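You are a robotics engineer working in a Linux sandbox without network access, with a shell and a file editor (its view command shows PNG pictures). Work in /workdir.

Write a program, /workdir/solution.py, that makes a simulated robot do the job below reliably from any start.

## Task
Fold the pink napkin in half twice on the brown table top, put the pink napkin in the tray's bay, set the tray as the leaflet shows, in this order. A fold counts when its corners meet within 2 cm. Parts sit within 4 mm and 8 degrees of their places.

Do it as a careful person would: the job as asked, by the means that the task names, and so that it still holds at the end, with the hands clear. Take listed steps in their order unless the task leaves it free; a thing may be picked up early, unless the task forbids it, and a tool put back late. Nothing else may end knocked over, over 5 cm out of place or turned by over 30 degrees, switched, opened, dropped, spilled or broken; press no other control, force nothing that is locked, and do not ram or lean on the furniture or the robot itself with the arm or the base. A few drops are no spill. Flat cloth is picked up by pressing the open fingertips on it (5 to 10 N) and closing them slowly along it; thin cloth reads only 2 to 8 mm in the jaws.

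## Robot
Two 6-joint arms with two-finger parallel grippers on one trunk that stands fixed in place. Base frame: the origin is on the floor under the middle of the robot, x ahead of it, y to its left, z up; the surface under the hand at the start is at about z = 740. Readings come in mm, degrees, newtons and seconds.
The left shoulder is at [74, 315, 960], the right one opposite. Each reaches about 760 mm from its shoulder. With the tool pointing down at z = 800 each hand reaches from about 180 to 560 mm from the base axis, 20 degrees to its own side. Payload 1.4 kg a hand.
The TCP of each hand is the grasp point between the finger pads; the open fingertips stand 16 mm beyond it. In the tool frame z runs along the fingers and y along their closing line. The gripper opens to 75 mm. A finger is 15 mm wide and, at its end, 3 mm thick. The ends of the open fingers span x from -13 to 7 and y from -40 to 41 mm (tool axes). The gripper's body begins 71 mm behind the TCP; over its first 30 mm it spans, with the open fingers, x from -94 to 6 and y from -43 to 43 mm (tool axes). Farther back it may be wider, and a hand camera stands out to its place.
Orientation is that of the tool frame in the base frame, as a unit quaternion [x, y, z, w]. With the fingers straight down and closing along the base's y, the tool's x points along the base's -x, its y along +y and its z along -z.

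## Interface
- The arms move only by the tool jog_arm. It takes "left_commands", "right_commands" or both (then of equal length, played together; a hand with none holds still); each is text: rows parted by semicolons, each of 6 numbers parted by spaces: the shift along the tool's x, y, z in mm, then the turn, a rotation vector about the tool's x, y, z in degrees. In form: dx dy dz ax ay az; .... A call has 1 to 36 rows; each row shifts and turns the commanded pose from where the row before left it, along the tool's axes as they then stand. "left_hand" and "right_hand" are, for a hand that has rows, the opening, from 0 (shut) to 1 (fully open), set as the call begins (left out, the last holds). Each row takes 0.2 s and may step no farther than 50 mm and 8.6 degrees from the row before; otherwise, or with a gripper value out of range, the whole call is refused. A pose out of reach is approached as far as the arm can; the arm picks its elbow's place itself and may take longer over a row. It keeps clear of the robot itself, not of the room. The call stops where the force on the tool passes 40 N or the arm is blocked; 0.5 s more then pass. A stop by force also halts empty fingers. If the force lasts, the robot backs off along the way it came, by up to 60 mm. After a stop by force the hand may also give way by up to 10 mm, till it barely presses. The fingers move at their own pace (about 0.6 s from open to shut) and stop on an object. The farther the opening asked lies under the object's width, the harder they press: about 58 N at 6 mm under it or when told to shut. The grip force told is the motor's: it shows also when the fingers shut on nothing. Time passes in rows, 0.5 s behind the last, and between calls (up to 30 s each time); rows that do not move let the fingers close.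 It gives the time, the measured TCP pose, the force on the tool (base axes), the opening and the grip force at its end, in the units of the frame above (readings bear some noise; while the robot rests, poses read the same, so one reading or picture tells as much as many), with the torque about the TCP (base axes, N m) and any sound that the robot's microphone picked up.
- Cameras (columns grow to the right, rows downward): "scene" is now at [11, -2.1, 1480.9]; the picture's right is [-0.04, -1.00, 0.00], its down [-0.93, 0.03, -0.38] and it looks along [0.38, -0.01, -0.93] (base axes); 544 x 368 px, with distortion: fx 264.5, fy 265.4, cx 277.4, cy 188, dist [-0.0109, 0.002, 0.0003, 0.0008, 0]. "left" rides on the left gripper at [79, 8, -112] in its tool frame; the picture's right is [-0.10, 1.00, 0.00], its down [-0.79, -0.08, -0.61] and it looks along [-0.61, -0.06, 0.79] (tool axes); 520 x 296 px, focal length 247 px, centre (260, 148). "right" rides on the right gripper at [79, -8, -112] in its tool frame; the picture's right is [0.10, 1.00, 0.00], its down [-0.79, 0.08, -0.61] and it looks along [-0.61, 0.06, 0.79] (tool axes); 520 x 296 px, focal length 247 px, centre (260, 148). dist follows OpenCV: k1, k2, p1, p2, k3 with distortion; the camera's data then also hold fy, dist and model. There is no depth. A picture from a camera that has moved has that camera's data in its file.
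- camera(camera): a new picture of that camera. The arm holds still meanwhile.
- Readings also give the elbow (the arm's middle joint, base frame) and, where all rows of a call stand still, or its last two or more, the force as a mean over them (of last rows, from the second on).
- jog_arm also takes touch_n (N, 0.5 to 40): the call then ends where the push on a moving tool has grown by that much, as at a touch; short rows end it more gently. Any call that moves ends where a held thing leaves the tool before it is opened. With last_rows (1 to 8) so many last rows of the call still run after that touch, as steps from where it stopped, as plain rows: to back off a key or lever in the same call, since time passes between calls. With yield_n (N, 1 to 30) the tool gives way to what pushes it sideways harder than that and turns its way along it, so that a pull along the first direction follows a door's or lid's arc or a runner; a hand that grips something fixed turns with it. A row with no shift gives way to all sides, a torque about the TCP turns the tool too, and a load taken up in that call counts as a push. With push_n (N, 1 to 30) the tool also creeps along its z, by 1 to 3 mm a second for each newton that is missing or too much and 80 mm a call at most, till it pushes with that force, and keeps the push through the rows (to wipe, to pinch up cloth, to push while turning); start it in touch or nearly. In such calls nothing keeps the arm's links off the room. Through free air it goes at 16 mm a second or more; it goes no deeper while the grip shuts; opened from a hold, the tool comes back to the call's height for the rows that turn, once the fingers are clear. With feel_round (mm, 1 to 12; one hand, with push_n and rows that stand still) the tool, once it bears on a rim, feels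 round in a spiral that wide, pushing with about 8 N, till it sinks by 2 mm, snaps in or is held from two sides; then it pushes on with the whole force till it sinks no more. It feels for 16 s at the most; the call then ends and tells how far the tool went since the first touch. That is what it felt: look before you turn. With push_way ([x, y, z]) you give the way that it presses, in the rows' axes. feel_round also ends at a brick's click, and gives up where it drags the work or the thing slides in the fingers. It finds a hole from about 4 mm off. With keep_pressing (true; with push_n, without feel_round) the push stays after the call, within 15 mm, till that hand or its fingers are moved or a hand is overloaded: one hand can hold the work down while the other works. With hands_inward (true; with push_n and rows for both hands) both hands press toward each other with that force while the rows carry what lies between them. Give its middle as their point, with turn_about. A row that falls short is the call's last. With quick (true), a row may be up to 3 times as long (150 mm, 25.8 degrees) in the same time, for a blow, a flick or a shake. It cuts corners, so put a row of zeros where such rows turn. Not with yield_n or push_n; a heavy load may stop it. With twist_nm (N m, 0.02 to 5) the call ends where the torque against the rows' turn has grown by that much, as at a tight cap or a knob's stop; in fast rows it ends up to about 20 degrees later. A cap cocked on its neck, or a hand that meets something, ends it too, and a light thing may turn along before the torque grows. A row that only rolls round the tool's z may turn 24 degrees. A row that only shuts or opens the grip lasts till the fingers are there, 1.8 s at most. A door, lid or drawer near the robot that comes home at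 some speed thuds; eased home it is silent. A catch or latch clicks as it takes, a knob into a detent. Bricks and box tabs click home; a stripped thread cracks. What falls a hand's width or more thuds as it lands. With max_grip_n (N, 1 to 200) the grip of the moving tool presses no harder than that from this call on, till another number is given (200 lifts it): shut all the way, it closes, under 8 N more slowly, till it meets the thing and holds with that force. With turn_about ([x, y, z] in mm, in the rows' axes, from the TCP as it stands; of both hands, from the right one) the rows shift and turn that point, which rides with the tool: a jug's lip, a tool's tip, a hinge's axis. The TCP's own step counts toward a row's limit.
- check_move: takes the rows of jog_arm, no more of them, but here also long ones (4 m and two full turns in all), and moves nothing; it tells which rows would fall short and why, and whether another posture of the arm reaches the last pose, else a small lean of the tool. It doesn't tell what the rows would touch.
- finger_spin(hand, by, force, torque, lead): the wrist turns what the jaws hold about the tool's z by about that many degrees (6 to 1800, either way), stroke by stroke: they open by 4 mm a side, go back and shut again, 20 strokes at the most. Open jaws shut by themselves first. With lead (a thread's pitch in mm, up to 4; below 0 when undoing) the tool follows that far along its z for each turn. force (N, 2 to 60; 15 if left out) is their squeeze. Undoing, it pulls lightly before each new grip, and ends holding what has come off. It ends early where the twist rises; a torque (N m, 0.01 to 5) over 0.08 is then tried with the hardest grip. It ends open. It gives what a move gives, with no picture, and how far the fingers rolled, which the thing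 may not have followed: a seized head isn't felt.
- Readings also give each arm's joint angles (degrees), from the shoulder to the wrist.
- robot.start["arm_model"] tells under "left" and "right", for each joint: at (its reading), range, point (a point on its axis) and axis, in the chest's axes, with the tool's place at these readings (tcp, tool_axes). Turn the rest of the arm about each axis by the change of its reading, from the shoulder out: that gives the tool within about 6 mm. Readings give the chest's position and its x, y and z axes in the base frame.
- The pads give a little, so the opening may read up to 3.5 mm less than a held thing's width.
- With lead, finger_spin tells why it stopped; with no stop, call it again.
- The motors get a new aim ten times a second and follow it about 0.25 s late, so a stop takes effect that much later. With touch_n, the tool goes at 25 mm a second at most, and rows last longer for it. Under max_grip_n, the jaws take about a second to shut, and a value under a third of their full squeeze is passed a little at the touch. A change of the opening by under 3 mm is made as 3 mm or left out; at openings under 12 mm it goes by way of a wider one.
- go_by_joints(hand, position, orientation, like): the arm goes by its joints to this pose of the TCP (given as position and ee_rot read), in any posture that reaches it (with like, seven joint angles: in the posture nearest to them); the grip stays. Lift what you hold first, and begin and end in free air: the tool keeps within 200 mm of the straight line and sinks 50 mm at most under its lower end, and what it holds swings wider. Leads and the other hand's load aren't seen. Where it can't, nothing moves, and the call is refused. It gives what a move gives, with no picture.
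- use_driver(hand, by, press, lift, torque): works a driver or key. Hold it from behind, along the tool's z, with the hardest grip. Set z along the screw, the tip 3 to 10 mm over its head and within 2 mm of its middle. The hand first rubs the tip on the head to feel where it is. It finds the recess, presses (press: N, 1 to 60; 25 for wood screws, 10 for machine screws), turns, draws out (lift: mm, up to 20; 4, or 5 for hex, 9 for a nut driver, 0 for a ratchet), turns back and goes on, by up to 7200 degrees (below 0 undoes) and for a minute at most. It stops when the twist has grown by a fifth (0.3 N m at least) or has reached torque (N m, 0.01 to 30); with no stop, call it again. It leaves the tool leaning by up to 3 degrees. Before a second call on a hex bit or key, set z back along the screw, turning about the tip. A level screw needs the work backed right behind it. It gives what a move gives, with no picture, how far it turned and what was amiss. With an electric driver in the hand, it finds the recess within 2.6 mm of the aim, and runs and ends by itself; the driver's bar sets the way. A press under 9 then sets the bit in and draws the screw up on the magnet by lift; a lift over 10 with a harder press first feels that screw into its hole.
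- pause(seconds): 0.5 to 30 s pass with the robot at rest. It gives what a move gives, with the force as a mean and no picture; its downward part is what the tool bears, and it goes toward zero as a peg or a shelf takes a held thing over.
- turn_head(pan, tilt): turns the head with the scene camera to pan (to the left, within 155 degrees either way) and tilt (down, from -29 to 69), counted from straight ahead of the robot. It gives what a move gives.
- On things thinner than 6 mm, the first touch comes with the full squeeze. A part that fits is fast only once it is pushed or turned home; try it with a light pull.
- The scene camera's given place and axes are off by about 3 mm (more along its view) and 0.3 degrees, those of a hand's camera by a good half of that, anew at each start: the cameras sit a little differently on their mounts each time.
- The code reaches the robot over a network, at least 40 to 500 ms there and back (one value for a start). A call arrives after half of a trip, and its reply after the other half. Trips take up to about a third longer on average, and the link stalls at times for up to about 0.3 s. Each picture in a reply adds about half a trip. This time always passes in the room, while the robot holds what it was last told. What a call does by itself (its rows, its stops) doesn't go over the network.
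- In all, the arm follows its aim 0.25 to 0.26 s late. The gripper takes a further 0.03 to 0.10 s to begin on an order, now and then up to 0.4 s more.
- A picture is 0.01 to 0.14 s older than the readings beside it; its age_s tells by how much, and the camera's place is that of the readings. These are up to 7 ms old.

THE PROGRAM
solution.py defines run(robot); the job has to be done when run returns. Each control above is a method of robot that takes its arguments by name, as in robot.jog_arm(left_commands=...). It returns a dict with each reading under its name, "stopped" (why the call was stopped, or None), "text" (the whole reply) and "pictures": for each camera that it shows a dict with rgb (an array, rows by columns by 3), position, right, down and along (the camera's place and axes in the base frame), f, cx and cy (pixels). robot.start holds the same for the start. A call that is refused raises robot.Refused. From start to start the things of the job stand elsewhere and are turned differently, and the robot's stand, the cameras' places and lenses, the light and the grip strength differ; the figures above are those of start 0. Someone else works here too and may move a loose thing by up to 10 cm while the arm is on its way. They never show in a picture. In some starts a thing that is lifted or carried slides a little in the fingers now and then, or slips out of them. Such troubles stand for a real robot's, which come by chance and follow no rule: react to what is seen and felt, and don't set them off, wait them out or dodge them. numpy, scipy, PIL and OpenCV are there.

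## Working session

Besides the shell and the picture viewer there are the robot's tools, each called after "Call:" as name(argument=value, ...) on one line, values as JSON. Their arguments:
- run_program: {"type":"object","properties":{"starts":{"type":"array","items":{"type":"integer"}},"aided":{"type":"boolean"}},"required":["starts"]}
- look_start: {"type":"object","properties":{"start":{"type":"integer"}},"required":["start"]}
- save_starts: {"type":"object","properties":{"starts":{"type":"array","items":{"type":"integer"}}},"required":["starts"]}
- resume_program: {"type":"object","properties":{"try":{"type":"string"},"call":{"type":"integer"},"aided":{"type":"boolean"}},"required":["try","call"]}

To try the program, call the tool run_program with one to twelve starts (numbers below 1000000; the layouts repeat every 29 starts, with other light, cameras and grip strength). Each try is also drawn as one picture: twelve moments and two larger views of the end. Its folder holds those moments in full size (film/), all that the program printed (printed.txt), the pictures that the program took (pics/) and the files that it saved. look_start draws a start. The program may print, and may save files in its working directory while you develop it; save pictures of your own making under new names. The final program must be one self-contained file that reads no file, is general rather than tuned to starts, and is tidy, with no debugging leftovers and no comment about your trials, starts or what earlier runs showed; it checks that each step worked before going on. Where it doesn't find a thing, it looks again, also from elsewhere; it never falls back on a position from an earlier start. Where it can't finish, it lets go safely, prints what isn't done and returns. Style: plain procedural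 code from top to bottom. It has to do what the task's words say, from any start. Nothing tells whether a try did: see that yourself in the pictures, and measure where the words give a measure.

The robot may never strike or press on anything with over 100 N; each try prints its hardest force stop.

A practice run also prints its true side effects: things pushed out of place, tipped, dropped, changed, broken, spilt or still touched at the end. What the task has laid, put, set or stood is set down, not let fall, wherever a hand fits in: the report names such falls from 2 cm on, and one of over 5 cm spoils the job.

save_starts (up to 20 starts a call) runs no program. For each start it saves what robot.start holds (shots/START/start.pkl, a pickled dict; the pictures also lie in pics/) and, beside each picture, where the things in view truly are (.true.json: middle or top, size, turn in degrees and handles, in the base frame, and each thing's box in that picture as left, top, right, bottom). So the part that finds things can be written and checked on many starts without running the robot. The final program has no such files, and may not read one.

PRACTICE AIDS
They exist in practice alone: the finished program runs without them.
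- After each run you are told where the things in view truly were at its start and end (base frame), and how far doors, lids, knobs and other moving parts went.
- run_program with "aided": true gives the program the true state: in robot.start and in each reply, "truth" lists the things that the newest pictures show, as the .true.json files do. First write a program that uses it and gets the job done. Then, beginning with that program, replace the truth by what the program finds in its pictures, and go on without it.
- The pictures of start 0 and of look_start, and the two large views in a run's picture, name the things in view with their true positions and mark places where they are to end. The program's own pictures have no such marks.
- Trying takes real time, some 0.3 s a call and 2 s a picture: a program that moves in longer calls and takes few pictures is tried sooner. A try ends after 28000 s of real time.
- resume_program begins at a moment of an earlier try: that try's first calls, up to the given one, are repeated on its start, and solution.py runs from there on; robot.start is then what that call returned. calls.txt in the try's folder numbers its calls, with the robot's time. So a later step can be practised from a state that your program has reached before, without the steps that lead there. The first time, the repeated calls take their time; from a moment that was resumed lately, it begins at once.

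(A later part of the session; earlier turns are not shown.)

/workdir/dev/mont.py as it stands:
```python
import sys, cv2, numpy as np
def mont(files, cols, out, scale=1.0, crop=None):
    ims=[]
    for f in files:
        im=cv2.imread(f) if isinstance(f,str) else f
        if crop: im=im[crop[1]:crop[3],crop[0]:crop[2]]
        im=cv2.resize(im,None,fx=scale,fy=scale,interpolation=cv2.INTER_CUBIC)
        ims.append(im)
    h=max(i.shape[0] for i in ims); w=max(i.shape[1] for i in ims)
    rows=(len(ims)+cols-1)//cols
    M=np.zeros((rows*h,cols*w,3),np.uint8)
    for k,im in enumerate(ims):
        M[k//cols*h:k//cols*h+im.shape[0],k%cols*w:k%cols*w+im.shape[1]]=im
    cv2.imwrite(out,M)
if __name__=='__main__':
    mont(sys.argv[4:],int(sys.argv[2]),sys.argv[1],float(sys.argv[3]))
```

```bash
cd /workdir; cat > solution.py <<'E'
import numpy as np, pickle, cv2
from scipy.spatial.transform import Rotation as R
def quat(yaw, pitch):
    return (R.from_euler('z',yaw,degrees=True)*R.from_euler('y',180-pitch,degrees=True)).as_quat().tolist()
def run(robot):
    print([a for a in dir(robot) if not a.startswith('_')])
    print(robot.start.get('truth'))
    r=robot.go_by_joints(hand='right',position=[250,-420,1000],orientation=quat(0,0)); print(r['text'], r.keys())
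    r=robot.turn_head(pan=5,tilt=50); print(r['text'], r['pictures'].keys())
    r=robot.camera(camera='scene'); print(r['text'], r.keys())
    print([t for t in r['truth']] if isinstance(r['truth'],list) else r['truth'])
    for y in (0,80,160):
      for (x,z) in ((560,930),(620,1010)):
        try:
            r=robot.go_by_joints(hand='right',position=[x,y-60,z],orientation=quat(0,30)); print(r['text'])
            r=robot.camera(camera='right')
        except robot.Refused as e: print('refused',e)
    r=robot.go_by_joints(hand='right',position=[450,-225,900],orientation=quat(0,-20)); print(r['text'])
    r=robot.camera(camera='right')
    r=robot.jog_arm(right_commands='0 0 10 0 0 0;0 0 10 0 0 0'); print(r['text'], r['pictures'].keys())
    r=robot.jog_arm(right_commands='0 0 0 0 0 0'); print(r['text'], r['pictures'].keys())
    r=robot.check_move(right_commands='0 0 50 0 0 0;-500 0 0 0 0 0'); print(r)
E
```

```text
(no output)
```

Call:
run_program(starts=[0], aided=true)

```text
start 0: the program crashed; ended at 7 s after 11 calls; force stops 0; side effects: none; picture: runs/003_start0/film.png
truly, at the start (base frame, mm): pink napkin middle [425.0, 104.0, 740.0], its own corners [[260.0, 274.0, 741.0], [258.0, -50.0, 741.0], [581.0, -59.0, 742.0], [584.0, 265.0, 741.0]], 100% lying open; brown table top top [590.0, 100.0, 740.0], turned -90.0 degrees; tray's bay top [365.0, -225.0, 748.0], turned -90.0 degrees; toasting flute middle [416.0, 327.0, 799.0], turned -170.0 degrees; copper bottle sleeve middle [311.0, 423.0, 762.0], turned -159.0 degrees; slim vase middle [288.0, 340.0, 782.0], turned -84.0 degrees; toasting flute middle [604.0, 490.0, 799.0], turned 100.0 degrees; small sparkling wine bottle middle [603.0, 378.0, 832.0], turned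 172.0 degrees; silk rose middle [280.0, 249.0, 750.0], turned 36.0 degrees; rose block middle [410.0, 485.0, 761.0], turned -90.0 degrees; oak toast tray middle [400.0, -225.0, 754.0], turned -90.0 degrees
truly, at the end (base frame, mm): pink napkin middle [425.0, 104.0, 740.0], its own corners [[260.0, 274.0, 741.0], [258.0, -50.0, 741.0], [581.0, -59.0, 742.0], [584.0, 265.0, 741.0]], 100% lying open; brown table top top [590.0, 100.0, 740.0], turned -90.0 degrees; tray's bay top [365.0, -225.0, 748.0], turned -90.0 degrees; toasting flute middle [416.0, 327.0, 799.0], turned -170.0 degrees; copper bottle sleeve middle [311.0, 423.0, 762.0], turned -159.0 degrees; slim vase middle [288.0, 340.0, 782.0], turned -84.0 degrees; toasting flute middle [604.0, 490.0, 799.0], turned 100.0 degrees; small sparkling wine bottle middle [603.0, 378.0, 832.0], turned 172.0 degrees; silk rose middle [280.0, 249.0, 750.0], turned 36.0 degrees; rose block middle [410.0, 485.0, 761.0], turned -90.0 degrees; oak toast tray middle [400.0, -225.0, 754.0], turned -90.0 degrees; leaflet middle [774.0, 107.0, 873.0], turned -97.0 degrees
t': 0, 'foot_top_z': [740.0, 784.0]}, {'name': 'slim vase', 'centre': [288.0, 340.0, 782.0], 'size': [32.0, 32.0, 84.0], 'yaw': -84.0, 'tilt': 0, 'foot_top_z': [740.0, 824.0]}, {'name': 'toasting flute', 'centre': [604.0, 490.0, 799.0], 'size': [47.0, 45.0, 118.0], 'yaw': 100.0, 'tilt': 0, 'foot_top_z': [740.0, 858.0]}, {'name': 'small sparkling wine bottle', 'centre': [603.0, 378.0, 832.0], 'size': [52.0, 52.0, 184.0], 'yaw': 172.0, 'tilt': 0, 'foot_top_z': [740.0, 924.0]}, {'name': 'silk rose', 'centre': [280.0, 249.0, 750.0], 'size': [34.0, 34.0, 116.0], 'yaw': 36.0, 'tilt': 83, 'foot_top_z': [720.0, 779.0]}, {'name': 'rose block', 'centre': [410.0,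 485.0, 761.0], 'size': [56.0, 56.0, 43.0], 'yaw': -90.0, 'tilt': 0, 'foot_top_z': [740.0, 783.0]}, {'name': 'oak toast tray', 'centre': [400.0, -225.0, 754.0], 'size': [264.0, 280.0, 28.0], 'yaw': -90.0, 'tilt': 0, 'foot_top_z': [740.0, 768.0]}]
clock: 5.1
left_position: [210.5, 506.9, 958.1]
left_ee_rot: [-0.003, 1.0, 0.003, 0.002]
left_ft_force: [-0.1, -1.0, 0.2]
left_ft_torque: [-0.03, 0.02, 0.0]
left_gripper_width: 74.9
left_grasp_force: 0.1
left_joint angles: [-46.8, 2.5, 0.0, 106.9, 70.2, 90.0, -46.5]
left_elbow: [81.8, 322.9, 1224.0]
right_position: [556.6, -53.3, 929.5]
right_ee_rot: [-0.009, 0.966, 0.006, 0.26]
right_ft_force: [-1.3, -0.3, 0.5]
right_ft_torque: [0.02, 0.02, 0.04]
right_gripper_width: 74.9
right_grasp_force: 0.0
right_joint angles: [28.4, 52.7, 0.0, 41.6, 58.2, 103.1, 24.3]
right_elbow: [262.0, -190.0, 1120.1]
chest position: [0.0, 0.1, 959.9]
chest axes: [[1.0, 0.0002, 0.0], [-0.0002, 1.0, 0.0], [0.0, 0.0, 1.0]]
head pan, tilt: [5.0, 50.0]
refused it found no way there; nothing moved
refused it found no way there; nothing moved
refused it found no way there; nothing moved
refused it found no way there; nothing moved
refused it found no way there; nothing moved
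Traceback (most recent call last):
  File "solution.py", line 18, in run
    r=robot.go_by_joints(hand='right',position=[450,-225,900],orientation=quat(0,-20)); print(r['text'])
Refused: it found no way there; nothing moved
```

```bash
cd /workdir; ls -R runs/003_start0 | head -40; cat runs/003_start0/calls.txt; head -c 600 runs/003_start0/printed.txt; grep -n "dict_keys" runs/003_start0/printed.txt | cut -c1-700
```

```text
runs/003_start0:
calls.txt
film
film.png
pics
printed.txt
solution.py

runs/003_start0/film:
00_0s.png
01_0s.png
02_0s.png
03_3s.png
04_3s.png
05_3s.png
06_3s.png
07_3s.png
08_3s.png
09_7s.png
10_7s.png
11_7s.png

runs/003_start0/pics:
000_left.json
000_left.png
000_right.json
000_right.png
000_scene.json
000_scene.png
003_scene.json
003_scene.png
005_right.json
005_right.png
1 1.7 s go_by_joints
2 3.1 s turn_head
3 3.3 s camera
4 5.1 s go_by_joints
5 5.3 s camera
['Refused', 'start']
[{'name': 'pink napkin', 'centre': [425.0, 104.0, 740.0], 'corners': [[584.0, 265.0, 741.0], [260.0, 274.0, 741.0], [258.0, -50.0, 741.0], [581.0, -59.0, 742.0]], 'top_z': 742.0, 'own_corners': [[260.0, 274.0, 741.0], [258.0, -50.0, 741.0], [581.0, -59.0, 742.0], [584.0, 265.0, 741.0]], 'lies_open': 1.0}, {'name': 'brown table top', 'top': [590.0, 100.0, 740.0], 'size': [1280.0, 740.0], 'yaw': -90.0}, {'name': "tray's bay", 'top': [365.0, -225.0, 748.0], 'size': [250.0, 196.0], 'yaw': -90.0}, {'name': 'toasting flute', 'centre': [416.0, 327.0, 799.0], 'size': [47.0, 45.0, 22:head pan, tilt: [-2.1, 67.9] dict_keys(['stopped', 'text', 'clock', 'left_position', 'left_ee_rot', 'left_ft_force', 'left_ft_torque', 'left_gripper_width', 'left_grasp_force', 'left_joint angles', 'left_elbow', 'right_position', 'right_ee_rot', 'right_ft_force', 'right_ft_torque', 'right_gripper_width',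 'right_grasp_force', 'right_joint angles', 'right_elbow', 'chest position', 'chest axes', 'head pan, tilt', 'truth', 'pictures'])
42:head pan, tilt: [5.0, 50.0] dict_keys([])
43:taken dict_keys(['stopped', 'text', 'taken', 'truth', 'pictures'])
```

View /workdir/runs/003_start0/film.png

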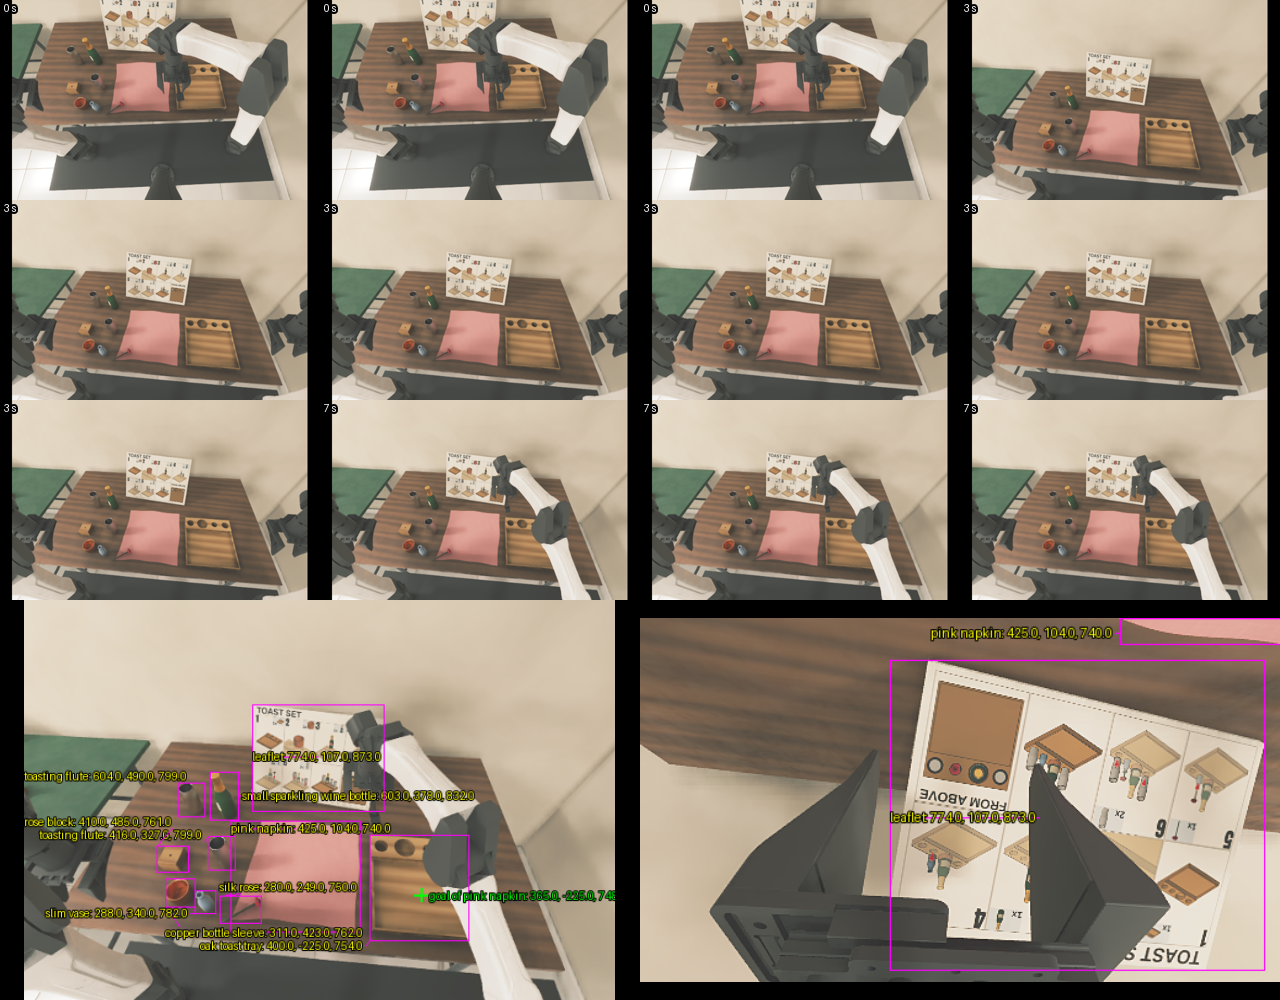

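```bash
cd /workdir; cat > dev/kin0.py <<'E'
import pickle,numpy as np
from scipy.spatial.transform import Rotation as R
np.set_printoptions(precision=2,suppress=True,linewidth=150)
for s in (0,1,5):
  d=pickle.load(open(f'shots/{s}/start.pkl','rb'))
  for h in ('left','right'):
    m=d['arm_model'][h]
    at=np.array(m['at']);P=np.array(m['point']);A=np.array(m['axis'])
    # move to q=[0,0,0,90,0,90,0]
    q=np.array([0,0,0,90,0,90,0.])
    Rm=np.eye(3);t=np.zeros(3);out=[]
    for i in range(7):
        if i==2: continue
        a=A[i]/np.linalg.norm(A[i])
        out.append((Rm@P[i]+t,Rm@a))
        Ri=R.from_rotvec(a*np.radians(q[i]-at[i])).as_matrix()
        t=t+Rm@(P[i]-Ri@P[i]);Rm=Rm@Ri
    print(s,h)
    for o in out: print('  ',*o)
    print('  tcp',Rm@np.array(m['tcp'])+t, (Rm@np.array(m['tool_axes']).T).T.tolist().__repr__()[:0], (Rm@np.array(m['tool_axes']).T).T.ravel())
E
python3 dev/kin0.py; python3 -c "
import cv2
im=cv2.imread('runs/003_start0/pics/005_right.png');cv2.imwrite('dev/m.png',cv2.resize(im[::-1,::-1],None,fx=3,fy=3,interpolation=cv2.INTER_CUBIC))"
```

```text
0 left
   [ 60.  300.  -40.9] [ 0.  0. -1.]
   [ 80.02 300.02  -0.  ] [0. 1. 0.]
   [ 80.   300.02 263.96] [ 0.  1. -0.]
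   [325.01 299.94 323.95] [ 0.  1. -0.]
   [398.93 299.99 363.44] [0. 0. 1.]
   [434.31 299.98 323.98] [-1. -0.  0.]
  tcp [565.25 300.02 279.92]  [-0.  0. -1. -0.  1.  0.  1.  0. -0.]
0 right
   [  60.  -300.   -40.9] [0. 0. 1.]
   [  79.94 -299.98    0.  ] [-0.  1.  0.]
   [  80.   -300.02  263.98] [-0.  1.  0.]
   [ 324.96 -300.    324.03] [-0.  1.  0.]
   [ 398.92 -299.94  363.55] [-0.  0. -1.]
   [ 434.28 -299.97  324.  ] [1. 0. 0.]
  tcp [ 565.29 -299.99  280.08]  [ 0. -0. -1. -0.  1. -0.  1.  0.  0.]
1 left
   [ 60.  300.  -40.9] [ 0.  0. -1.]
   [ 79.96 299.99  -0.  ] [0. 1. 0.]
   [ 80.01 299.99 263.99] [ 0.  1. -0.]
   [324.98 300.   323.95] [0. 1. 0.]
   [398.93 300.   363.51] [-0.  0.  1.]
   [434.28 299.98 324.04] [-1.  0.  0.]
  tcp [565.21 299.99 279.97]  [ 0.  0. -1.  0.  1.  0.  1. -0. -0.]
1 right
   [  60.  -300.   -40.9] [0. 0. 1.]
   [  80.01 -299.97    0.  ] [-0.  1.  0.]
   [  79.99 -299.95  264.01] [-0.  1. -0.]
   [ 325.01 -299.91  324.  ] [-0.  1.  0.]
   [ 399.02 -299.98  363.46] [ 0.  0. -1.]
   [ 434.32 -299.94  324.03] [ 1.  0. -0.]
  tcp [ 565.35 -299.93  280.04]  [-0.  0. -1. -0.  1.  0.  1.  0. -0.]
5 left
   [ 60.  300.  -40.9] [ 0.  0. -1.]
   [ 80.03 299.96  -0.  ] [0. 1. 0.]
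   [ 79.98 300.02 264.04] [ 0.  1. -0.]
   [325.05 299.91 323.97] [0. 1. 0.]
   [399.02 299.96 363.45] [ 0. -0.  1.]
   [434.25 299.93 323.95] [-1.  0.  0.]
  tcp [565.28 299.93 279.92]  [-0.  0. -1.  0.  1.  0.  1. -0. -0.]
5 right
   [  60.  -300.   -40.9] [0. 0. 1.]
   [  80.01 -299.96    0.  ] [0. 1. 0.]
   [  79.98 -299.93  263.95] [ 0.  1. -0.]
   [ 324.97 -299.98  324.  ] [ 0.  1. -0.]
   [ 399.01 -300.02  363.48] [-0. -0. -1.]
   [ 434.3  -300.06  324.05] [ 1. -0. -0.]
  tcp [ 565.22 -300.1   280.02]  [-0. -0. -1.  0.  1. -0.  1. -0. -0.]
```

View /workdir/dev/m.png

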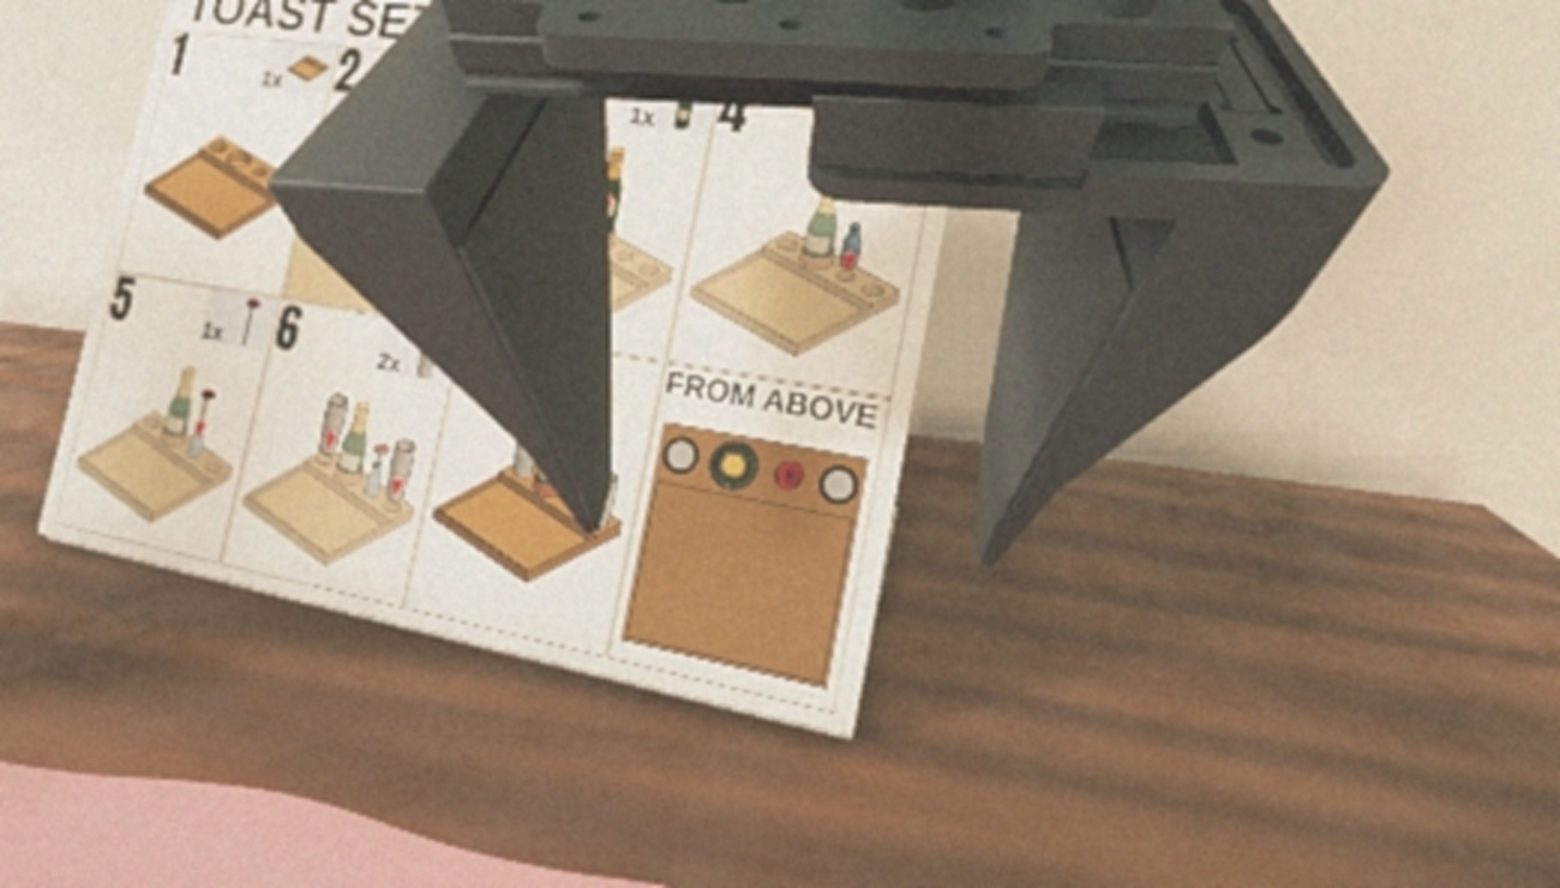

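```bash
cd /workdir; cat > dev/boxcal.py <<'E'
import pickle,json,numpy as np
from scipy.spatial.transform import Rotation as R
from scipy.optimize import least_squares
np.set_printoptions(precision=2,suppress=True,linewidth=150)
def corners(t):
    c=np.array(t['centre']);s=np.array(t['size'])/2
    P=np.array([[a,b,d] for a in(-1,1) for b in (-1,1) for d in (-1,1)])*s
    return R.from_euler('z',t['yaw'],degrees=True).apply(P)+c
for s in range(12):
  d=pickle.load(open(f'shots/{s}/start.pkl','rb'))
  for h in ('scene','left','right'):
    c=d['pictures'][h];H,W=c['rgb'].shape[:2]
    th=[t for t in json.load(open(f'shots/{s}/pics/000_{h}.true.json'))['things'] if 'box' in t and t.get('tilt',9)==0]
    M=np.array([c['right'],c['down'],c['along']]).T
    def res(x):
        Rm=R.from_rotvec(np.radians(x[3:])).as_matrix()@M;o=[]
        for t in th:
            p=(corners(t)-c['position']-x[:3])@Rm
            u=p[:,0]/p[:,2]*c['f']+c['cx'];v=p[:,1]/p[:,2]*c['f']+c['cy']
            b=np.array([u.min(),v.min(),u.max(),v.max()]);B=np.array(t['box'])
            ok=np.array([B[0]>1,B[1]>1,B[2]<W-2,B[3]<H-2])
            o+=list((b-B)[ok])
        return np.r_[o,x*0.01]
    r=least_squares(res,np.zeros(6))
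    print(s,h,len(r.fun)-6,'rms0 %.1f rms %.2f'%(np.std(res(np.zeros(6))),np.std(r.fun)),r.x, 'f',c['f'],c['cx'],c['cy'],c.get('dist'))
E
python3 dev/boxcal.py; python3 dev/mont.py dev/m.png 3 1 $(for i in 1 2 3 5 9 10; do echo shots/$i/pics/000_left.png shots/$i/pics/000_right.png; done)
```

```text
0 scene 28 rms0 2.4 rms 1.96 [-8.14 10.39 14.01 -0.87 -0.46 -0.28] f 264.5 277.4 188.0 [-0.01  0.    0.    0.    0.  ]
0 left 24 rms0 15.0 rms 7.98 [-24.9   24.55  54.37  -0.71  -2.6    1.62] f 247.0 260.0 148.0 None
0 right 11 rms0 10.8 rms 6.99 [-86.41  21.25  11.72  -6.66  -5.97  -3.16] f 247.0 260.0 148.0 None
1 scene 28 rms0 3.7 rms 2.68 [-7.13 25.57 26.91 -1.87  0.14 -0.48] f 236.3 277.4 188.0 [-0.01  0.    0.    0.    0.  ]
1 left 17 rms0 32.0 rms 18.78 [-0.23 30.08 73.14 -8.25  5.97 -2.49] f 247.0 260.0 148.0 None
1 right 20 rms0 23.6 rms 17.23 [-23.78  18.69  74.13  -7.64  -2.1    2.38] f 247.0 260.0 148.0 None
2 scene 28 rms0 3.3 rms 2.55 [26.84 13.61 37.76 -1.48  2.58  0.32] f 288.8 277.4 188.0 [-0.01  0.    0.    0.    0.  ]
2 left 23 rms0 19.9 rms 15.54 [ 142.42 -152.56  113.39   22.8    24.87    4.33] f 247.0 260.0 148.0 None
2 right 15 rms0 9.2 rms 3.87 [-16.87  20.08  -0.95  -5.95  -0.99  -1.1 ] f 247.0 260.0 148.0 None
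3 scene 32 rms0 3.2 rms 2.84 [-25.26  36.39   0.81  -2.36  -1.87  -0.43] f 222.4 277.4 188.0 [-0.01  0.    0.    0.    0.  ]
3 left 22 rms0 13.1 rms 8.94 [-12.36 -91.02  71.78  11.07   2.69   4.7 ] f 247.0 260.0 148.0 None
3 right 16 rms0 20.1 rms 12.99 [-87.13  53.23 -29.05  -2.31 -12.02  -7.77] f 247.0 260.0 148.0 None
4 scene 28 rms0 3.1 rms 2.53 [83.53 30.91 46.61 -1.63  5.85  0.27] f 291.3 277.4 188.0 [-0.01  0.    0.    0.    0.  ]
4 left 15 rms0 31.0 rms 24.63 [ 121.16 -110.51  284.27   21.72   28.62    2.61] f 247.0 260.0 148.0 None
4 right 23 rms0 11.4 rms 10.19 [ 38.52 -19.68  56.97  -1.88   8.96   1.41] f 247.0 260.0 148.0 None
5 scene 28 rms0 2.2 rms 1.32 [20.24 45.07 21.17 -2.79  1.85 -0.68] f 227.3 277.4 188.0 [-0.01  0.    0.    0.    0.  ]
5 left 19 rms0 14.2 rms 11.88 [ 43.66 -92.27 129.95  18.26   8.73   0.73] f 247.0 260.0 148.0 None
5 right 15 rms0 17.9 rms 11.97 [ 49.79  84.8   72.5  -16.29  10.6   -0.39] f 247.0 260.0 148.0 None
6 scene 28 rms0 4.3 rms 3.35 [ 0.85 22.19 15.41 -2.84 -0.46  1.75] f 242.2 277.4 188.0 [-0.01  0.    0.    0.    0.  ]
6 left 19 rms0 16.5 rms 11.01 [ -81.54    6.91 -109.21    5.11  -16.97   -2.83] f 247.0 260.0 148.0 None
6 right 20 rms0 13.8 rms 10.55 [-1.06 28.63 47.53 -7.08  2.05  1.21] f 247.0 260.0 148.0 None
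7 scene 28 rms0 2.3 rms 1.96 [-21.49  37.58   9.62  -2.56  -1.33  -0.75] f 218.4 277.4 188.0 [-0.01  0.    0.    0.    0.  ]
7 left 27 rms0 18.6 rms 8.34 [  7.49 -21.26  74.36   1.4    6.27  -5.68] f 247.0 260.0 148.0 None
7 right 13 rms0 9.3 rms 5.45 [15.84 -7.55  3.58 -2.42  1.01  2.1 ] f 247.0 260.0 148.0 None
8 scene 28 rms0 2.1 rms 1.83 [ 7.04  6.78 15.57 -0.59  0.41  0.52] f 220.5 277.4 188.0 [-0.01  0.    0.    0.    0.  ]
8 left 15 rms0 19.4 rms 12.59 [-110.19  -30.07  -41.07    6.89  -15.22   -3.2 ] f 247.0 260.0 148.0 None
8 right 19 rms0 13.2 rms 10.34 [-10.69  -5.61   8.29  -4.4   -1.47   1.67] f 247.0 260.0 148.0 None
9 scene 28 rms0 2.3 rms 2.18 [23.41 12.    7.13 -0.73  1.23  0.05] f 257.7 277.4 188.0 [-0.01  0.    0.    0.    0.  ]
9 left 19 rms0 18.7 rms 14.67 [ 104.51 -186.99  219.22   25.13   19.89    3.41] f 247.0 260.0 148.0 None
9 right 15 rms0 6.8 rms 3.68 [-8.75 14.88  3.85 -0.31 -3.6   0.55] f 247.0 260.0 148.0 None
10 scene 28 rms0 2.3 rms 1.92 [27.26 -3.38 30.04 -0.07  2.28  0.48] f 239.7 277.4 188.0 [-0.01  0.    0.    0.    0.  ]
10 left 20 rms0 8.4 rms 2.77 [-16.18 -21.68  65.52   5.17  -0.24   3.64] f 247.0 260.0 148.0 None
10 right 14 rms0 6.8 rms 4.63 [-18.28   3.38   7.92  -0.48  -1.34  -1.7 ] f 247.0 260.0 148.0 None
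11 scene 28 rms0 3.0 rms 2.50 [ 61.03 -36.49  36.92   1.64   4.69   1.68] f 268.1 277.4 188.0 [-0.01  0.    0.    0.    0.  ]
11 left 24 rms0 15.8 rms 9.82 [-33.76 -47.41  72.23  11.61  -3.54   7.2 ] f 247.0 260.0 148.0 None
11 right 20 rms0 5.6 rms 4.74 [-12.71  -5.45  -0.54   0.7   -1.43  -0.02] f 247.0 260.0 148.0 None
```

View /workdir/dev/m.png

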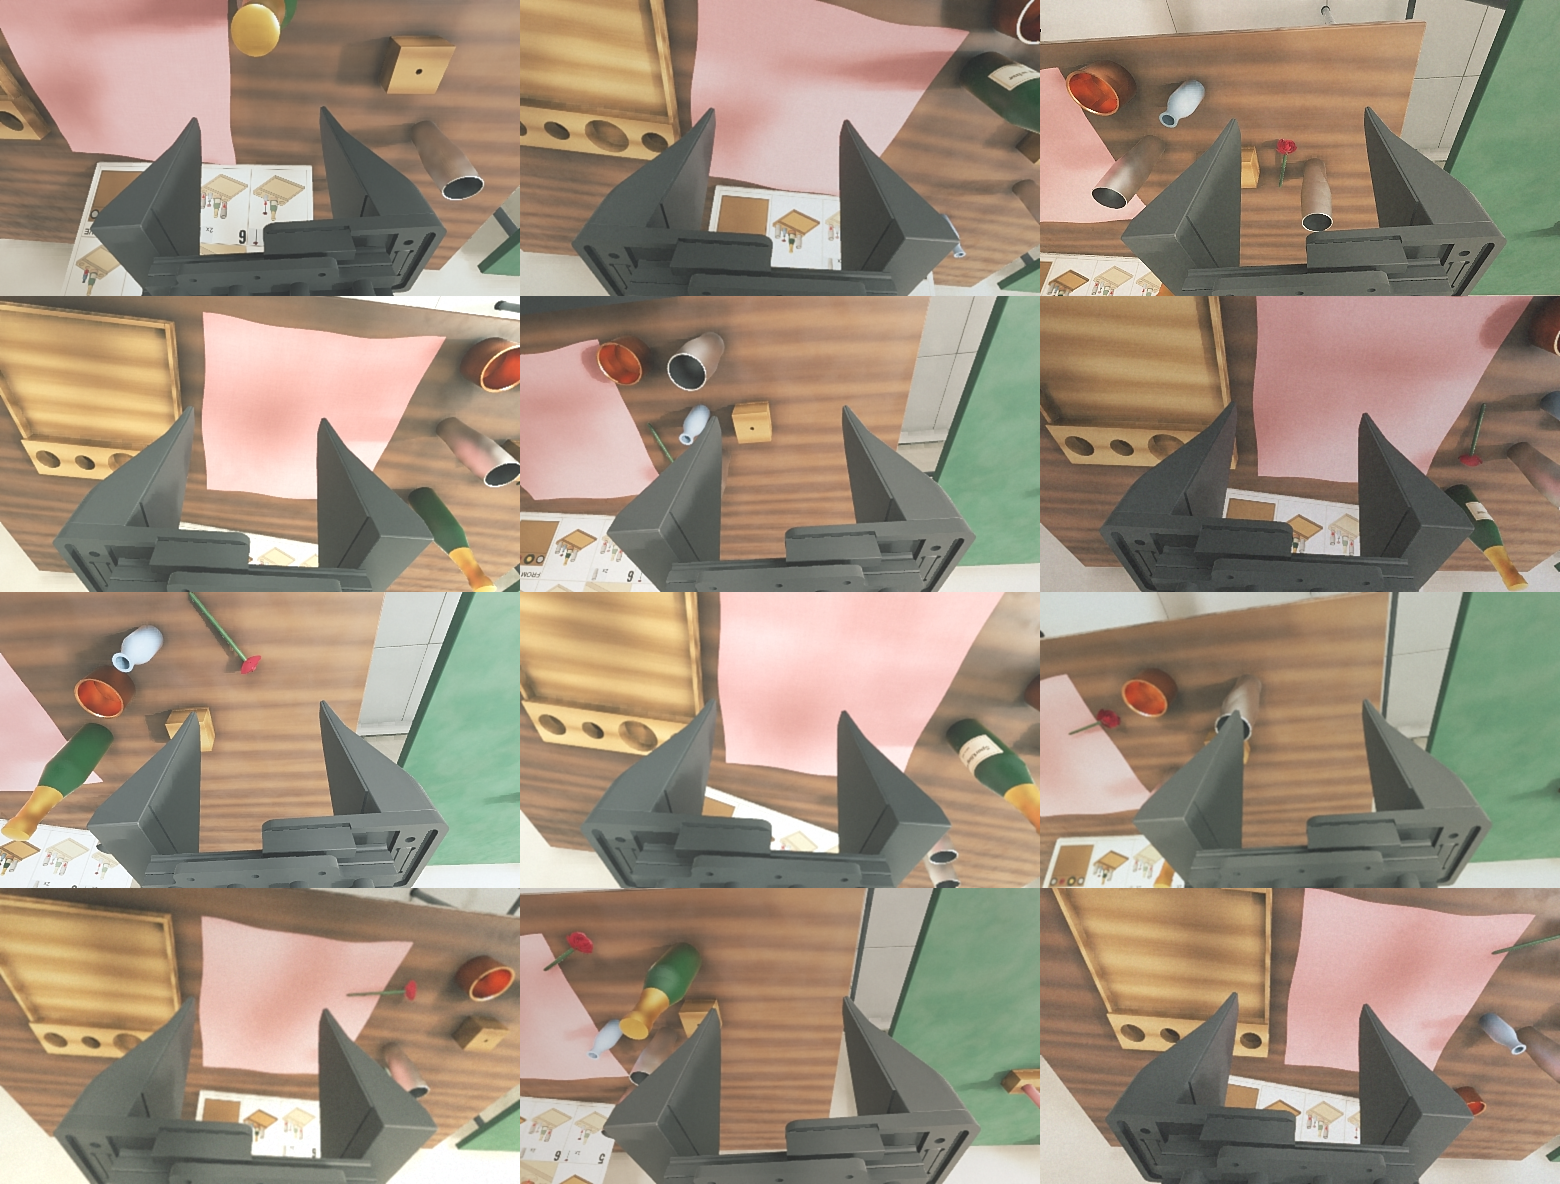

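```bash
cd /workdir; cat > dev/kin.py <<'E'
import numpy as np
from scipy.spatial.transform import Rotation as Rot
SIDE = {'left': 1, 'right': -1}
LIMITS = np.array([[-148, 173], [-88, 118], [2, 175], [-88, 88], [2, 178], [-118, 118]], float)
def rx(a):
    c, s = np.cos(np.radians(a)), np.sin(np.radians(a)); return np.array([[1, 0, 0], [0, c, -s], [0, s, c]])
def ry(a):
    c, s = np.cos(np.radians(a)), np.sin(np.radians(a)); return np.array([[c, 0, s], [0, 1, 0], [-s, 0, c]])
def rz(a):
    c, s = np.cos(np.radians(a)), np.sin(np.radians(a)); return np.array([[c, -s, 0], [s, c, 0], [0, 0, 1]])
FLANGE = np.array([[0, 0, 1], [0, 1, 0], [-1, 0, 0]], float)
def fk(hand, q, pts=False):
    s = SIDE[hand]
    R = rz(-s * q[0]); sh = np.array([60, 300 * s, 960.]) + R @ [20, 0, 0]
    R = R @ ry(q[1]); el = sh + R @ [0, 0, 264]
    R = R @ ry(q[2] - 90); wr = el + R @ [245, 0, 60]
    R = R @ ry(q[3]); w2 = wr + R @ [74, 0, 0]
    R = R @ rz(s * (q[4] - 90)) @ rx(-s * q[5])
    p = w2 + R @ [166.3, 0, -44]
    if pts: return p, R @ FLANGE, (sh, el, wr, w2)
    return p, R @ FLANGE
def ik(hand, p, R):
    s = SIDE[hand]
    w = p - 166.3 * R[:, 2] - 44 * -R[:, 0] * -1 * -1 if False else p - 166.3 * R[:, 2] - 44 * R[:, 0]
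    w = w - [60, 300 * s, 960]
    yaw = np.degrees(np.arctan2(w[1], w[0]))
    L = rz(-yaw) @ R @ FLANGE.T
    side = np.degrees(np.arcsin(np.clip(L[1, 0], -1, 1)))
    pitch = np.degrees(np.arctan2(-L[2, 0], L[0, 0]))
    M = rz(-side) @ ry(-pitch) @ L
    roll = np.degrees(np.arctan2(M[2, 1], M[1, 1]))
    r = np.hypot(w[0], w[1]) - 20 - 74 * np.cos(np.radians(pitch)); h = w[2] + 74 * np.sin(np.radians(pitch))
    a, b, d = 264., np.hypot(245, 60), np.hypot(r, h)
    if d >= a + b or d <= 30: return None
    q2 = np.degrees(np.arctan2(r, h) - np.arccos((a * a + d * d - b * b) / (2 * a * d)))
    bend = 180 - np.degrees(np.arccos((a * a + b * b - d * d) / (2 * a * b)))
    q4 = bend + np.degrees(np.arctan2(60, 245))
    return np.array([-s * yaw, q2, q4, pitch - q2 - (q4 - 90), 90 + s * side, -s * roll])
def margin(q):
    if q is None: return -99
    return min((q - LIMITS[:, 0]).min(), (LIMITS[:, 1] - q).min(), q[2] - 14)
def ori(yaw, pitch, roll=0):
    return rz(yaw) @ ry(180 - pitch) @ rz(roll)
E
cat > dev/t.py <<'E'
import sys; sys.path.insert(0,'dev')
from kin import *
import pickle
np.set_printoptions(precision=2,suppress=True,linewidth=150)
for s in (0,3,9):
  d=pickle.load(open(f'shots/{s}/start.pkl','rb'))
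  for h in SIDE:
    q=np.delete(d[h+'_joint angles'],2);p,R=fk(h,q)
    print(p-d[h+'_position'],np.degrees((Rot.from_matrix(R).inv()*Rot.from_quat(d[h+'_ee_rot'])).magnitude()),ik(h,p,R)-q)
q=np.array([20,30,70,10,130,50.]);print(ik('left',*fk('left',q)),ik('right',*fk('right',q)))
for z in (745,780,840,900,950,1000,1050):
  print('z',z,end=': ')
  for pitch in (-45,-30,-15,0,15,30,45,60,75,90):
    ok=[r for r in range(0,800,5) if margin(ik('right',np.array([60+r,-300,z]),ori(0,pitch)))>3]
    print(f'{pitch}:',(min(ok),max(ok)) if ok else None,end=' ')
  print()
E
python3 dev/t.py
```

```text
[-0.04  0.15  0.36] 0.08821949199516696 [ 0.  0. -0.  0.  0.  0.]
[ 0.03 -0.36 -0.11] 0.0331987976770304 [ 0.  0. -0.  0.  0.  0.]
[ 0.1   0.09 -0.02] 0.06216106610055982 [ 0. -0. -0.  0.  0.  0.]
[-0.07  0.14  0.04] 0.12252021736235713 [ 0. -0. -0.  0.  0.  0.]
[-0.19  0.1   0.01] 0.09145252148483801 [ 0. -0.  0. -0.  0.  0.]
[-0.18 -0.1  -0.22] 0.11778500690298144 [ 0. -0. -0.  0.  0.  0.]
[ 20.  30.  70.  10. 130.  50.] [ 20.  30.  70.  10. 130.  50.]
z 745: -45: (0, 275) -30: (0, 350) -15: (15, 425) 0: (75, 490) 15: (135, 550) 30: (200, 615) 45: (260, 670) 60: (340, 715) 75: (485, 740) 90: (600, 745) 
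z 780: -45: (0, 260) -30: (0, 340) -15: (5, 420) 0: (55, 485) 15: (115, 550) 30: (190, 615) 45: (255, 670) 60: (305, 720) 75: (455, 750) 90: (585, 755) 
z 840: -45: (0, 225) -30: (0, 305) -15: (0, 395) 0: (0, 475) 15: (10, 540) 30: (80, 605) 45: (215, 665) 60: (300, 720) 75: (375, 755) 90: (550, 770) 
z 900: -45: (0, 155) -30: (0, 245) -15: (0, 350) 0: (5, 445) 15: (20, 520) 30: (50, 585) 45: (120, 655) 60: (185, 710) 75: (330, 750) 90: (485, 775) 
z 950: -45: None -30: None -15: (55, 280) 0: (45, 405) 15: (45, 495) 30: (50, 565) 45: (90, 635) 60: (165, 700) 75: (270, 745) 90: (355, 775) 
z 1000: -45: None -30: None -15: None 0: (120, 330) 15: (80, 460) 30: (60, 540) 45: (90, 615) 60: (125, 680) 75: (200, 735) 90: (315, 765) 
z 1050: -45: None -30: None -15: None 0: None 15: (145, 395) 30: (95, 505) 45: (90, 580) 60: (125, 655) 75: (165, 715) 90: (225, 755) 
```

```bash
cd /workdir; sed -i 's/    w = p - 166.3 \* R\[:, 2\] - 44 \* -R.*/    w = p - 166.3 * R[:, 2] - 44 * R[:, 0]/' dev/kin.py; cat > dev/head.py <<'E'
import pickle, cv2
np.set_printoptions(precision=1,suppress=True,linewidth=150)
LOG=[]
class S: pass
def call(name, **kw):
    r=getattr(S.robot,name)(**kw)
    if 'clock' in r: S.last=r
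    LOG.append((name,kw,{k:v for k,v in r.items() if k!='text'},S.last if name=='camera' else None))
    return r
def save():
    pickle.dump(LOG,open('log.pkl','wb'))
def pose(h):
    return np.array(S.last[h+'_position']), Rot.from_quat(S.last[h+'_ee_rot']).as_matrix()
def goj(h,p,R):
    q=ik(h,np.array(p,float),R)
    if margin(q)<0: print('no ik',h,p); return None
    try: r=call('go_by_joints',hand=h,position=[float(x) for x in p],orientation=Rot.from_matrix(R).as_quat().tolist())
    except S.robot.Refused as e: print('refused',h,p,q,e); return None
    S.cmd[h]=(np.array(p,float),R); rep(h,'goj'); return r
def rep(h,tag):
    p,R=pose(h);pc,Rc=S.cmd[h]
    print(tag,h,'t',S.last['clock'],'p',p,'err',p-pc,'rot',np.degrees(Rot.from_matrix(R@Rc.T).as_rotvec()),'F',S.last[h+'_ft_force'],'w',S.last[h+'_gripper_width'],S.last['stopped'],list(S.last['pictures']))
def rows(h,p,R,step=30,turn=6):
    p0,R0=S.cmd[h];p=np.array(p,float)
    rv=Rot.from_matrix(R0.T@R).as_rotvec()
    n=max(1,int(np.ceil(max(np.linalg.norm(p-p0)/step,np.degrees(np.linalg.norm(rv))/turn))))
    out=[];Rk=R0
    for k in range(n):
        d=Rk.T@(p-p0)/n; out.append(' '.join('%.3f'%x for x in [*d,*np.degrees(rv)/n])); Rk=Rk@Rot.from_rotvec(rv/n).as_matrix()
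    return out
def jog(h,p,R=None,step=30,turn=6,grip=None,hold=0,**kw):
    if R is None: R=S.cmd[h][1]
    o=rows(h,p,R,step,turn)+['0 0 0 0 0 0']*hold
    if grip is not None: kw[h+'_hand']=grip
    for i in range(0,len(o),36):
        r=call('jog_arm',**{h+'_commands':';'.join(o[i:i+36])},**kw)
        if r['stopped']: break
    S.cmd[h]=(np.array(p,float),R); rep(h,'jog'); return r
def begin(robot):
    S.robot=robot;S.last=robot.start;LOG.append(('start',{},dict(robot.start),None))
    S.cmd={h:pose(h) for h in SIDE}
def run(robot):
    begin(robot)
    try: body(robot)
    finally: save()
E
cat > dev/e1.py <<'E'
def body(robot):
    h='right'
    goj(h,[250,-420,1000],ori(0,20))
    goj('left',[200,520,1000],ori(40,20))
    call('turn_head',pan=8,tilt=60); call('camera',camera='scene')
    call('turn_head',pan=-25,tilt=60); call('camera',camera='scene')
    call('turn_head',pan=40,tilt=55); call('camera',camera='scene')
    call('turn_head',pan=8,tilt=60)
    goj(h,[400,-225,900],ori(0,0)); call('camera',camera=h)
    for k in range(2): jog(h,S.cmd[h][0])
    for k in range(4): jog(h,S.cmd[h][0]+[0,-2,0])
    for k in range(4): jog(h,S.cmd[h][0]+[0,0,2])
    for k in range(4): jog(h,S.cmd[h][0]+[0,0,-2])
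    for p,o in [([440,-225,880],(0,0)),([480,-225,830],(0,0)),([480,-225,830],(0,0,60)),([480,-225,830],(0,0,-60)),([480,-225,830],(0,15)),([450,-225,830],(0,30)),([400,-225,810],(0,45)),([380,-225,900],(0,-15)),([250,-225,880],(0,0)),([450,-150,860],(25,10)),([450,-330,860],(-10,10))]:
        if margin(ik(h,np.array(p,float),ori(*o)))<1: print('skip',p,o); continue
        jog(h,p,ori(*o)); call('camera',camera=h)
    jog(h,[300,-400,980],ori(0,15))
    h='left'
    for p,o in [([330,390,920],(20,0)),([300,260,850],(-10,0)),([320,423,850],(25,0)),([420,485,860],(25,0)),([416,327,920],(5,0)),([500,380,960],(10,30)),([540,480,900],(20,30))]:
        if margin(ik(h,np.array(p,float),ori(*o)))<1: print('skip',p,o); continue
        jog(h,[*S.cmd[h][0][:2],940]);jog(h,[*p[:2],940],ori(*o));jog(h,p); call('camera',camera=h)
E
cat dev/kin.py dev/head.py dev/e1.py > solution.py
```

```text
(no output)
```

Call:
run_program(starts=[0], aided=true)

```text
start 0: the program ran to its end; ended at 87 s after 76 calls; force stops 0; side effects: none; picture: runs/004_start0/film.png
truly, at the start (base frame, mm): pink napkin middle [425.0, 104.0, 740.0], its own corners [[260.0, 274.0, 741.0], [258.0, -50.0, 741.0], [581.0, -59.0, 742.0], [584.0, 265.0, 741.0]], 100% lying open; brown table top top [590.0, 100.0, 740.0], turned -90.0 degrees; tray's bay top [365.0, -225.0, 748.0], turned -90.0 degrees; toasting flute middle [416.0, 327.0, 799.0], turned -170.0 degrees; copper bottle sleeve middle [311.0, 423.0, 762.0], turned -159.0 degrees; slim vase middle [288.0, 340.0, 782.0], turned -84.0 degrees; toasting flute middle [604.0, 490.0, 799.0], turned 100.0 degrees; small sparkling wine bottle middle [603.0, 378.0, 832.0], turned 172.0 degrees; silk rose middle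 [280.0, 249.0, 750.0], turned 36.0 degrees; rose block middle [410.0, 485.0, 761.0], turned -90.0 degrees; oak toast tray middle [400.0, -225.0, 754.0], turned -90.0 degrees
truly, at the end (base frame, mm): pink napkin middle [425.0, 104.0, 740.0], its own corners [[260.0, 274.0, 741.0], [258.0, -50.0, 741.0], [581.0, -59.0, 742.0], [584.0, 265.0, 741.0]], 100% lying open; brown table top top [590.0, 100.0, 740.0], turned -90.0 degrees; tray's bay top [365.0, -225.0, 748.0], turned -90.0 degrees; toasting flute middle [416.0, 327.0, 799.0], turned -170.0 degrees; copper bottle sleeve middle [311.0, 423.0, 762.0], turned -159.0 degrees; slim vase middle [288.0, 340.0, 782.0], turned -84.0 degrees; toasting flute middle [604.0, 490.0, 799.0], turned 100.0 degrees; small sparkling wine bottle middle [603.0, 378.0, 832.0], turned 172.0 degrees; silk rose middle [280.0, 249.0, 750.0], turned 36.0 degrees; rose block middle [410.0, 485.0, 761.0], turned -90.0 degrees; oak toast tray middle [400.0, -225.0, 754.0], turned -90.0 degrees; leaflet middle [774.0, 107.0, 873.0], turned -97.0 degrees
9 p [ 304.1 -401.2  979.2] err [ 4.1 -1.2 -0.8] rot [-0.5 -0.1 -0.1] F [1.3, -0.6, 1.1] w 74.9 None []
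jog left t 57.2 p [197.9 519.8 942.1] err [-2.1 -0.2  2.1] rot [ 0.3  0.4 -0.1] F [-0.2, 0.5, 0.4] w 74.9 None []
jog left t 59.4 p [330.4 388.8 939. ] err [ 0.4 -1.2 -1. ] rot [-0.3 -0.9 -0.3] F [-1.9, -0.1, -1.1] w 74.9 None []
jog left t 60.3 p [332.3 389.7 925.1] err [ 2.3 -0.3  5.1] rot [-0.3 -1.1 -0.3] F [0.2, 0.5, -0.1] w 74.9 None []
jog left t 61.5 p [328.9 388.3 936.6] err [-1.1 -1.7 -3.4] rot [-0.7  0.1 -0.3] F [-1.2, 0.5, -0.7] w 74.9 None []
jog left t 63.3 p [298.7 258.5 939.2] err [-1.3 -1.5 -0.8] rot [-0.5  0.6  0. ] F [1.3, -0.8, -0.1] w 74.9 None []
jog left t 64.6 p [301.1 257.5 856.5] err [ 1.1 -2.5  6.5] rot [-0.7 -0.5 -0.1] F [-0.3, -0.4, 0.0] w 74.9 None []
jog left t 66.2 p [298.  258.7 936.3] err [-2.  -1.3 -3.7] rot [-0.5  0.8  0. ] F [0.1, -0.1, -0.4] w 74.9 None []
jog left t 68.2 p [320.1 422.9 941.3] err [ 0.1 -0.1  1.3] rot [ 0.2 -0.3 -0.5] F [-2.5, -0.1, -0.9] w 74.9 None []
jog left t 69.5 p [321.8 424.6 855.1] err [1.8 1.6 5.1] rot [ 0.2 -0.4 -0.5] F [0.1, 0.5, 1.6] w 74.9 None []
jog left t 71.2 p [320.1 422.1 933.3] err [ 0.1 -0.9 -6.7] rot [-0.4  0.8 -0.4] F [-0.2, -0.2, -0.3] w 74.9 None []
jog left t 73.0 p [420.4 483.1 941.4] err [ 0.4 -1.9  1.4] rot [ 0.3 -0.5 -0. ] F [-3.8, -2.0, -0.6] w 74.9 None []
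jog left t 74.3 p [421.8 485.2 866.6] err [1.8 0.2 6.6] rot [ 0.4 -0.6 -0. ] F [0.3, -1.2, 0.6] w 74.9 None []
jog left t 75.9 p [420.3 483.7 935. ] err [ 0.3 -1.3 -5. ] rot [-0.3  0.9 -0. ] F [-1.1, -0.2, -0.5] w 74.9 None []
jog left t 77.9 p [416.4 326.7 935.2] err [ 0.4 -0.3 -4.8] rot [-0.3  0.9 -0.3] F [3.3, 0.5, 0.6] w 74.9 None []
jog left t 78.9 p [416.1 325.6 918.6] err [ 0.1 -1.4 -1.4] rot [-0.2  0.4 -0.3] F [1.8, 0.3, 1.5] w 74.9 None []
jog left t 80.1 p [413.  325.9 931.3] err [-3.  -1.1 -8.7] rot [-0.3  1.2 -0.2] F [-0.1, -0.6, 0.4] w 74.9 None []
jog left t 82.0 p [499.6 378.3 936.4] err [-0.4 -1.7 -3.6] rot [0.2 1.1 0.1] F [0.0, -0.3, -0.1] w 74.9 None []
jog left t 83.0 p [498.2 377.7 948. ] err [ -1.8  -2.3 -12. ] rot [0.1 1.4 0.2] F [-0.4, 0.7, -0.2] w 74.9 None []
jog left t 84.2 p [498.5 378.4 937.5] err [-1.5 -1.6 -2.5] rot [0.2 0.9 0.1] F [0.7, 0.6, 0.3] w 74.9 None []
jog left t 85.8 p [538.4 479.9 943.3] err [-1.6 -0.1  3.3] rot [ 0.4 -0.4  0.2] F [-2.2, -2.2, -1.7] w 74.9 None []
jog left t 86.9 p [539.7 480.4 908.9] err [-0.3  0.4  8.9] rot [ 0.3 -0.3  0.2] F [-0.6, 0.7, 0.8] w 74.9 None []
```

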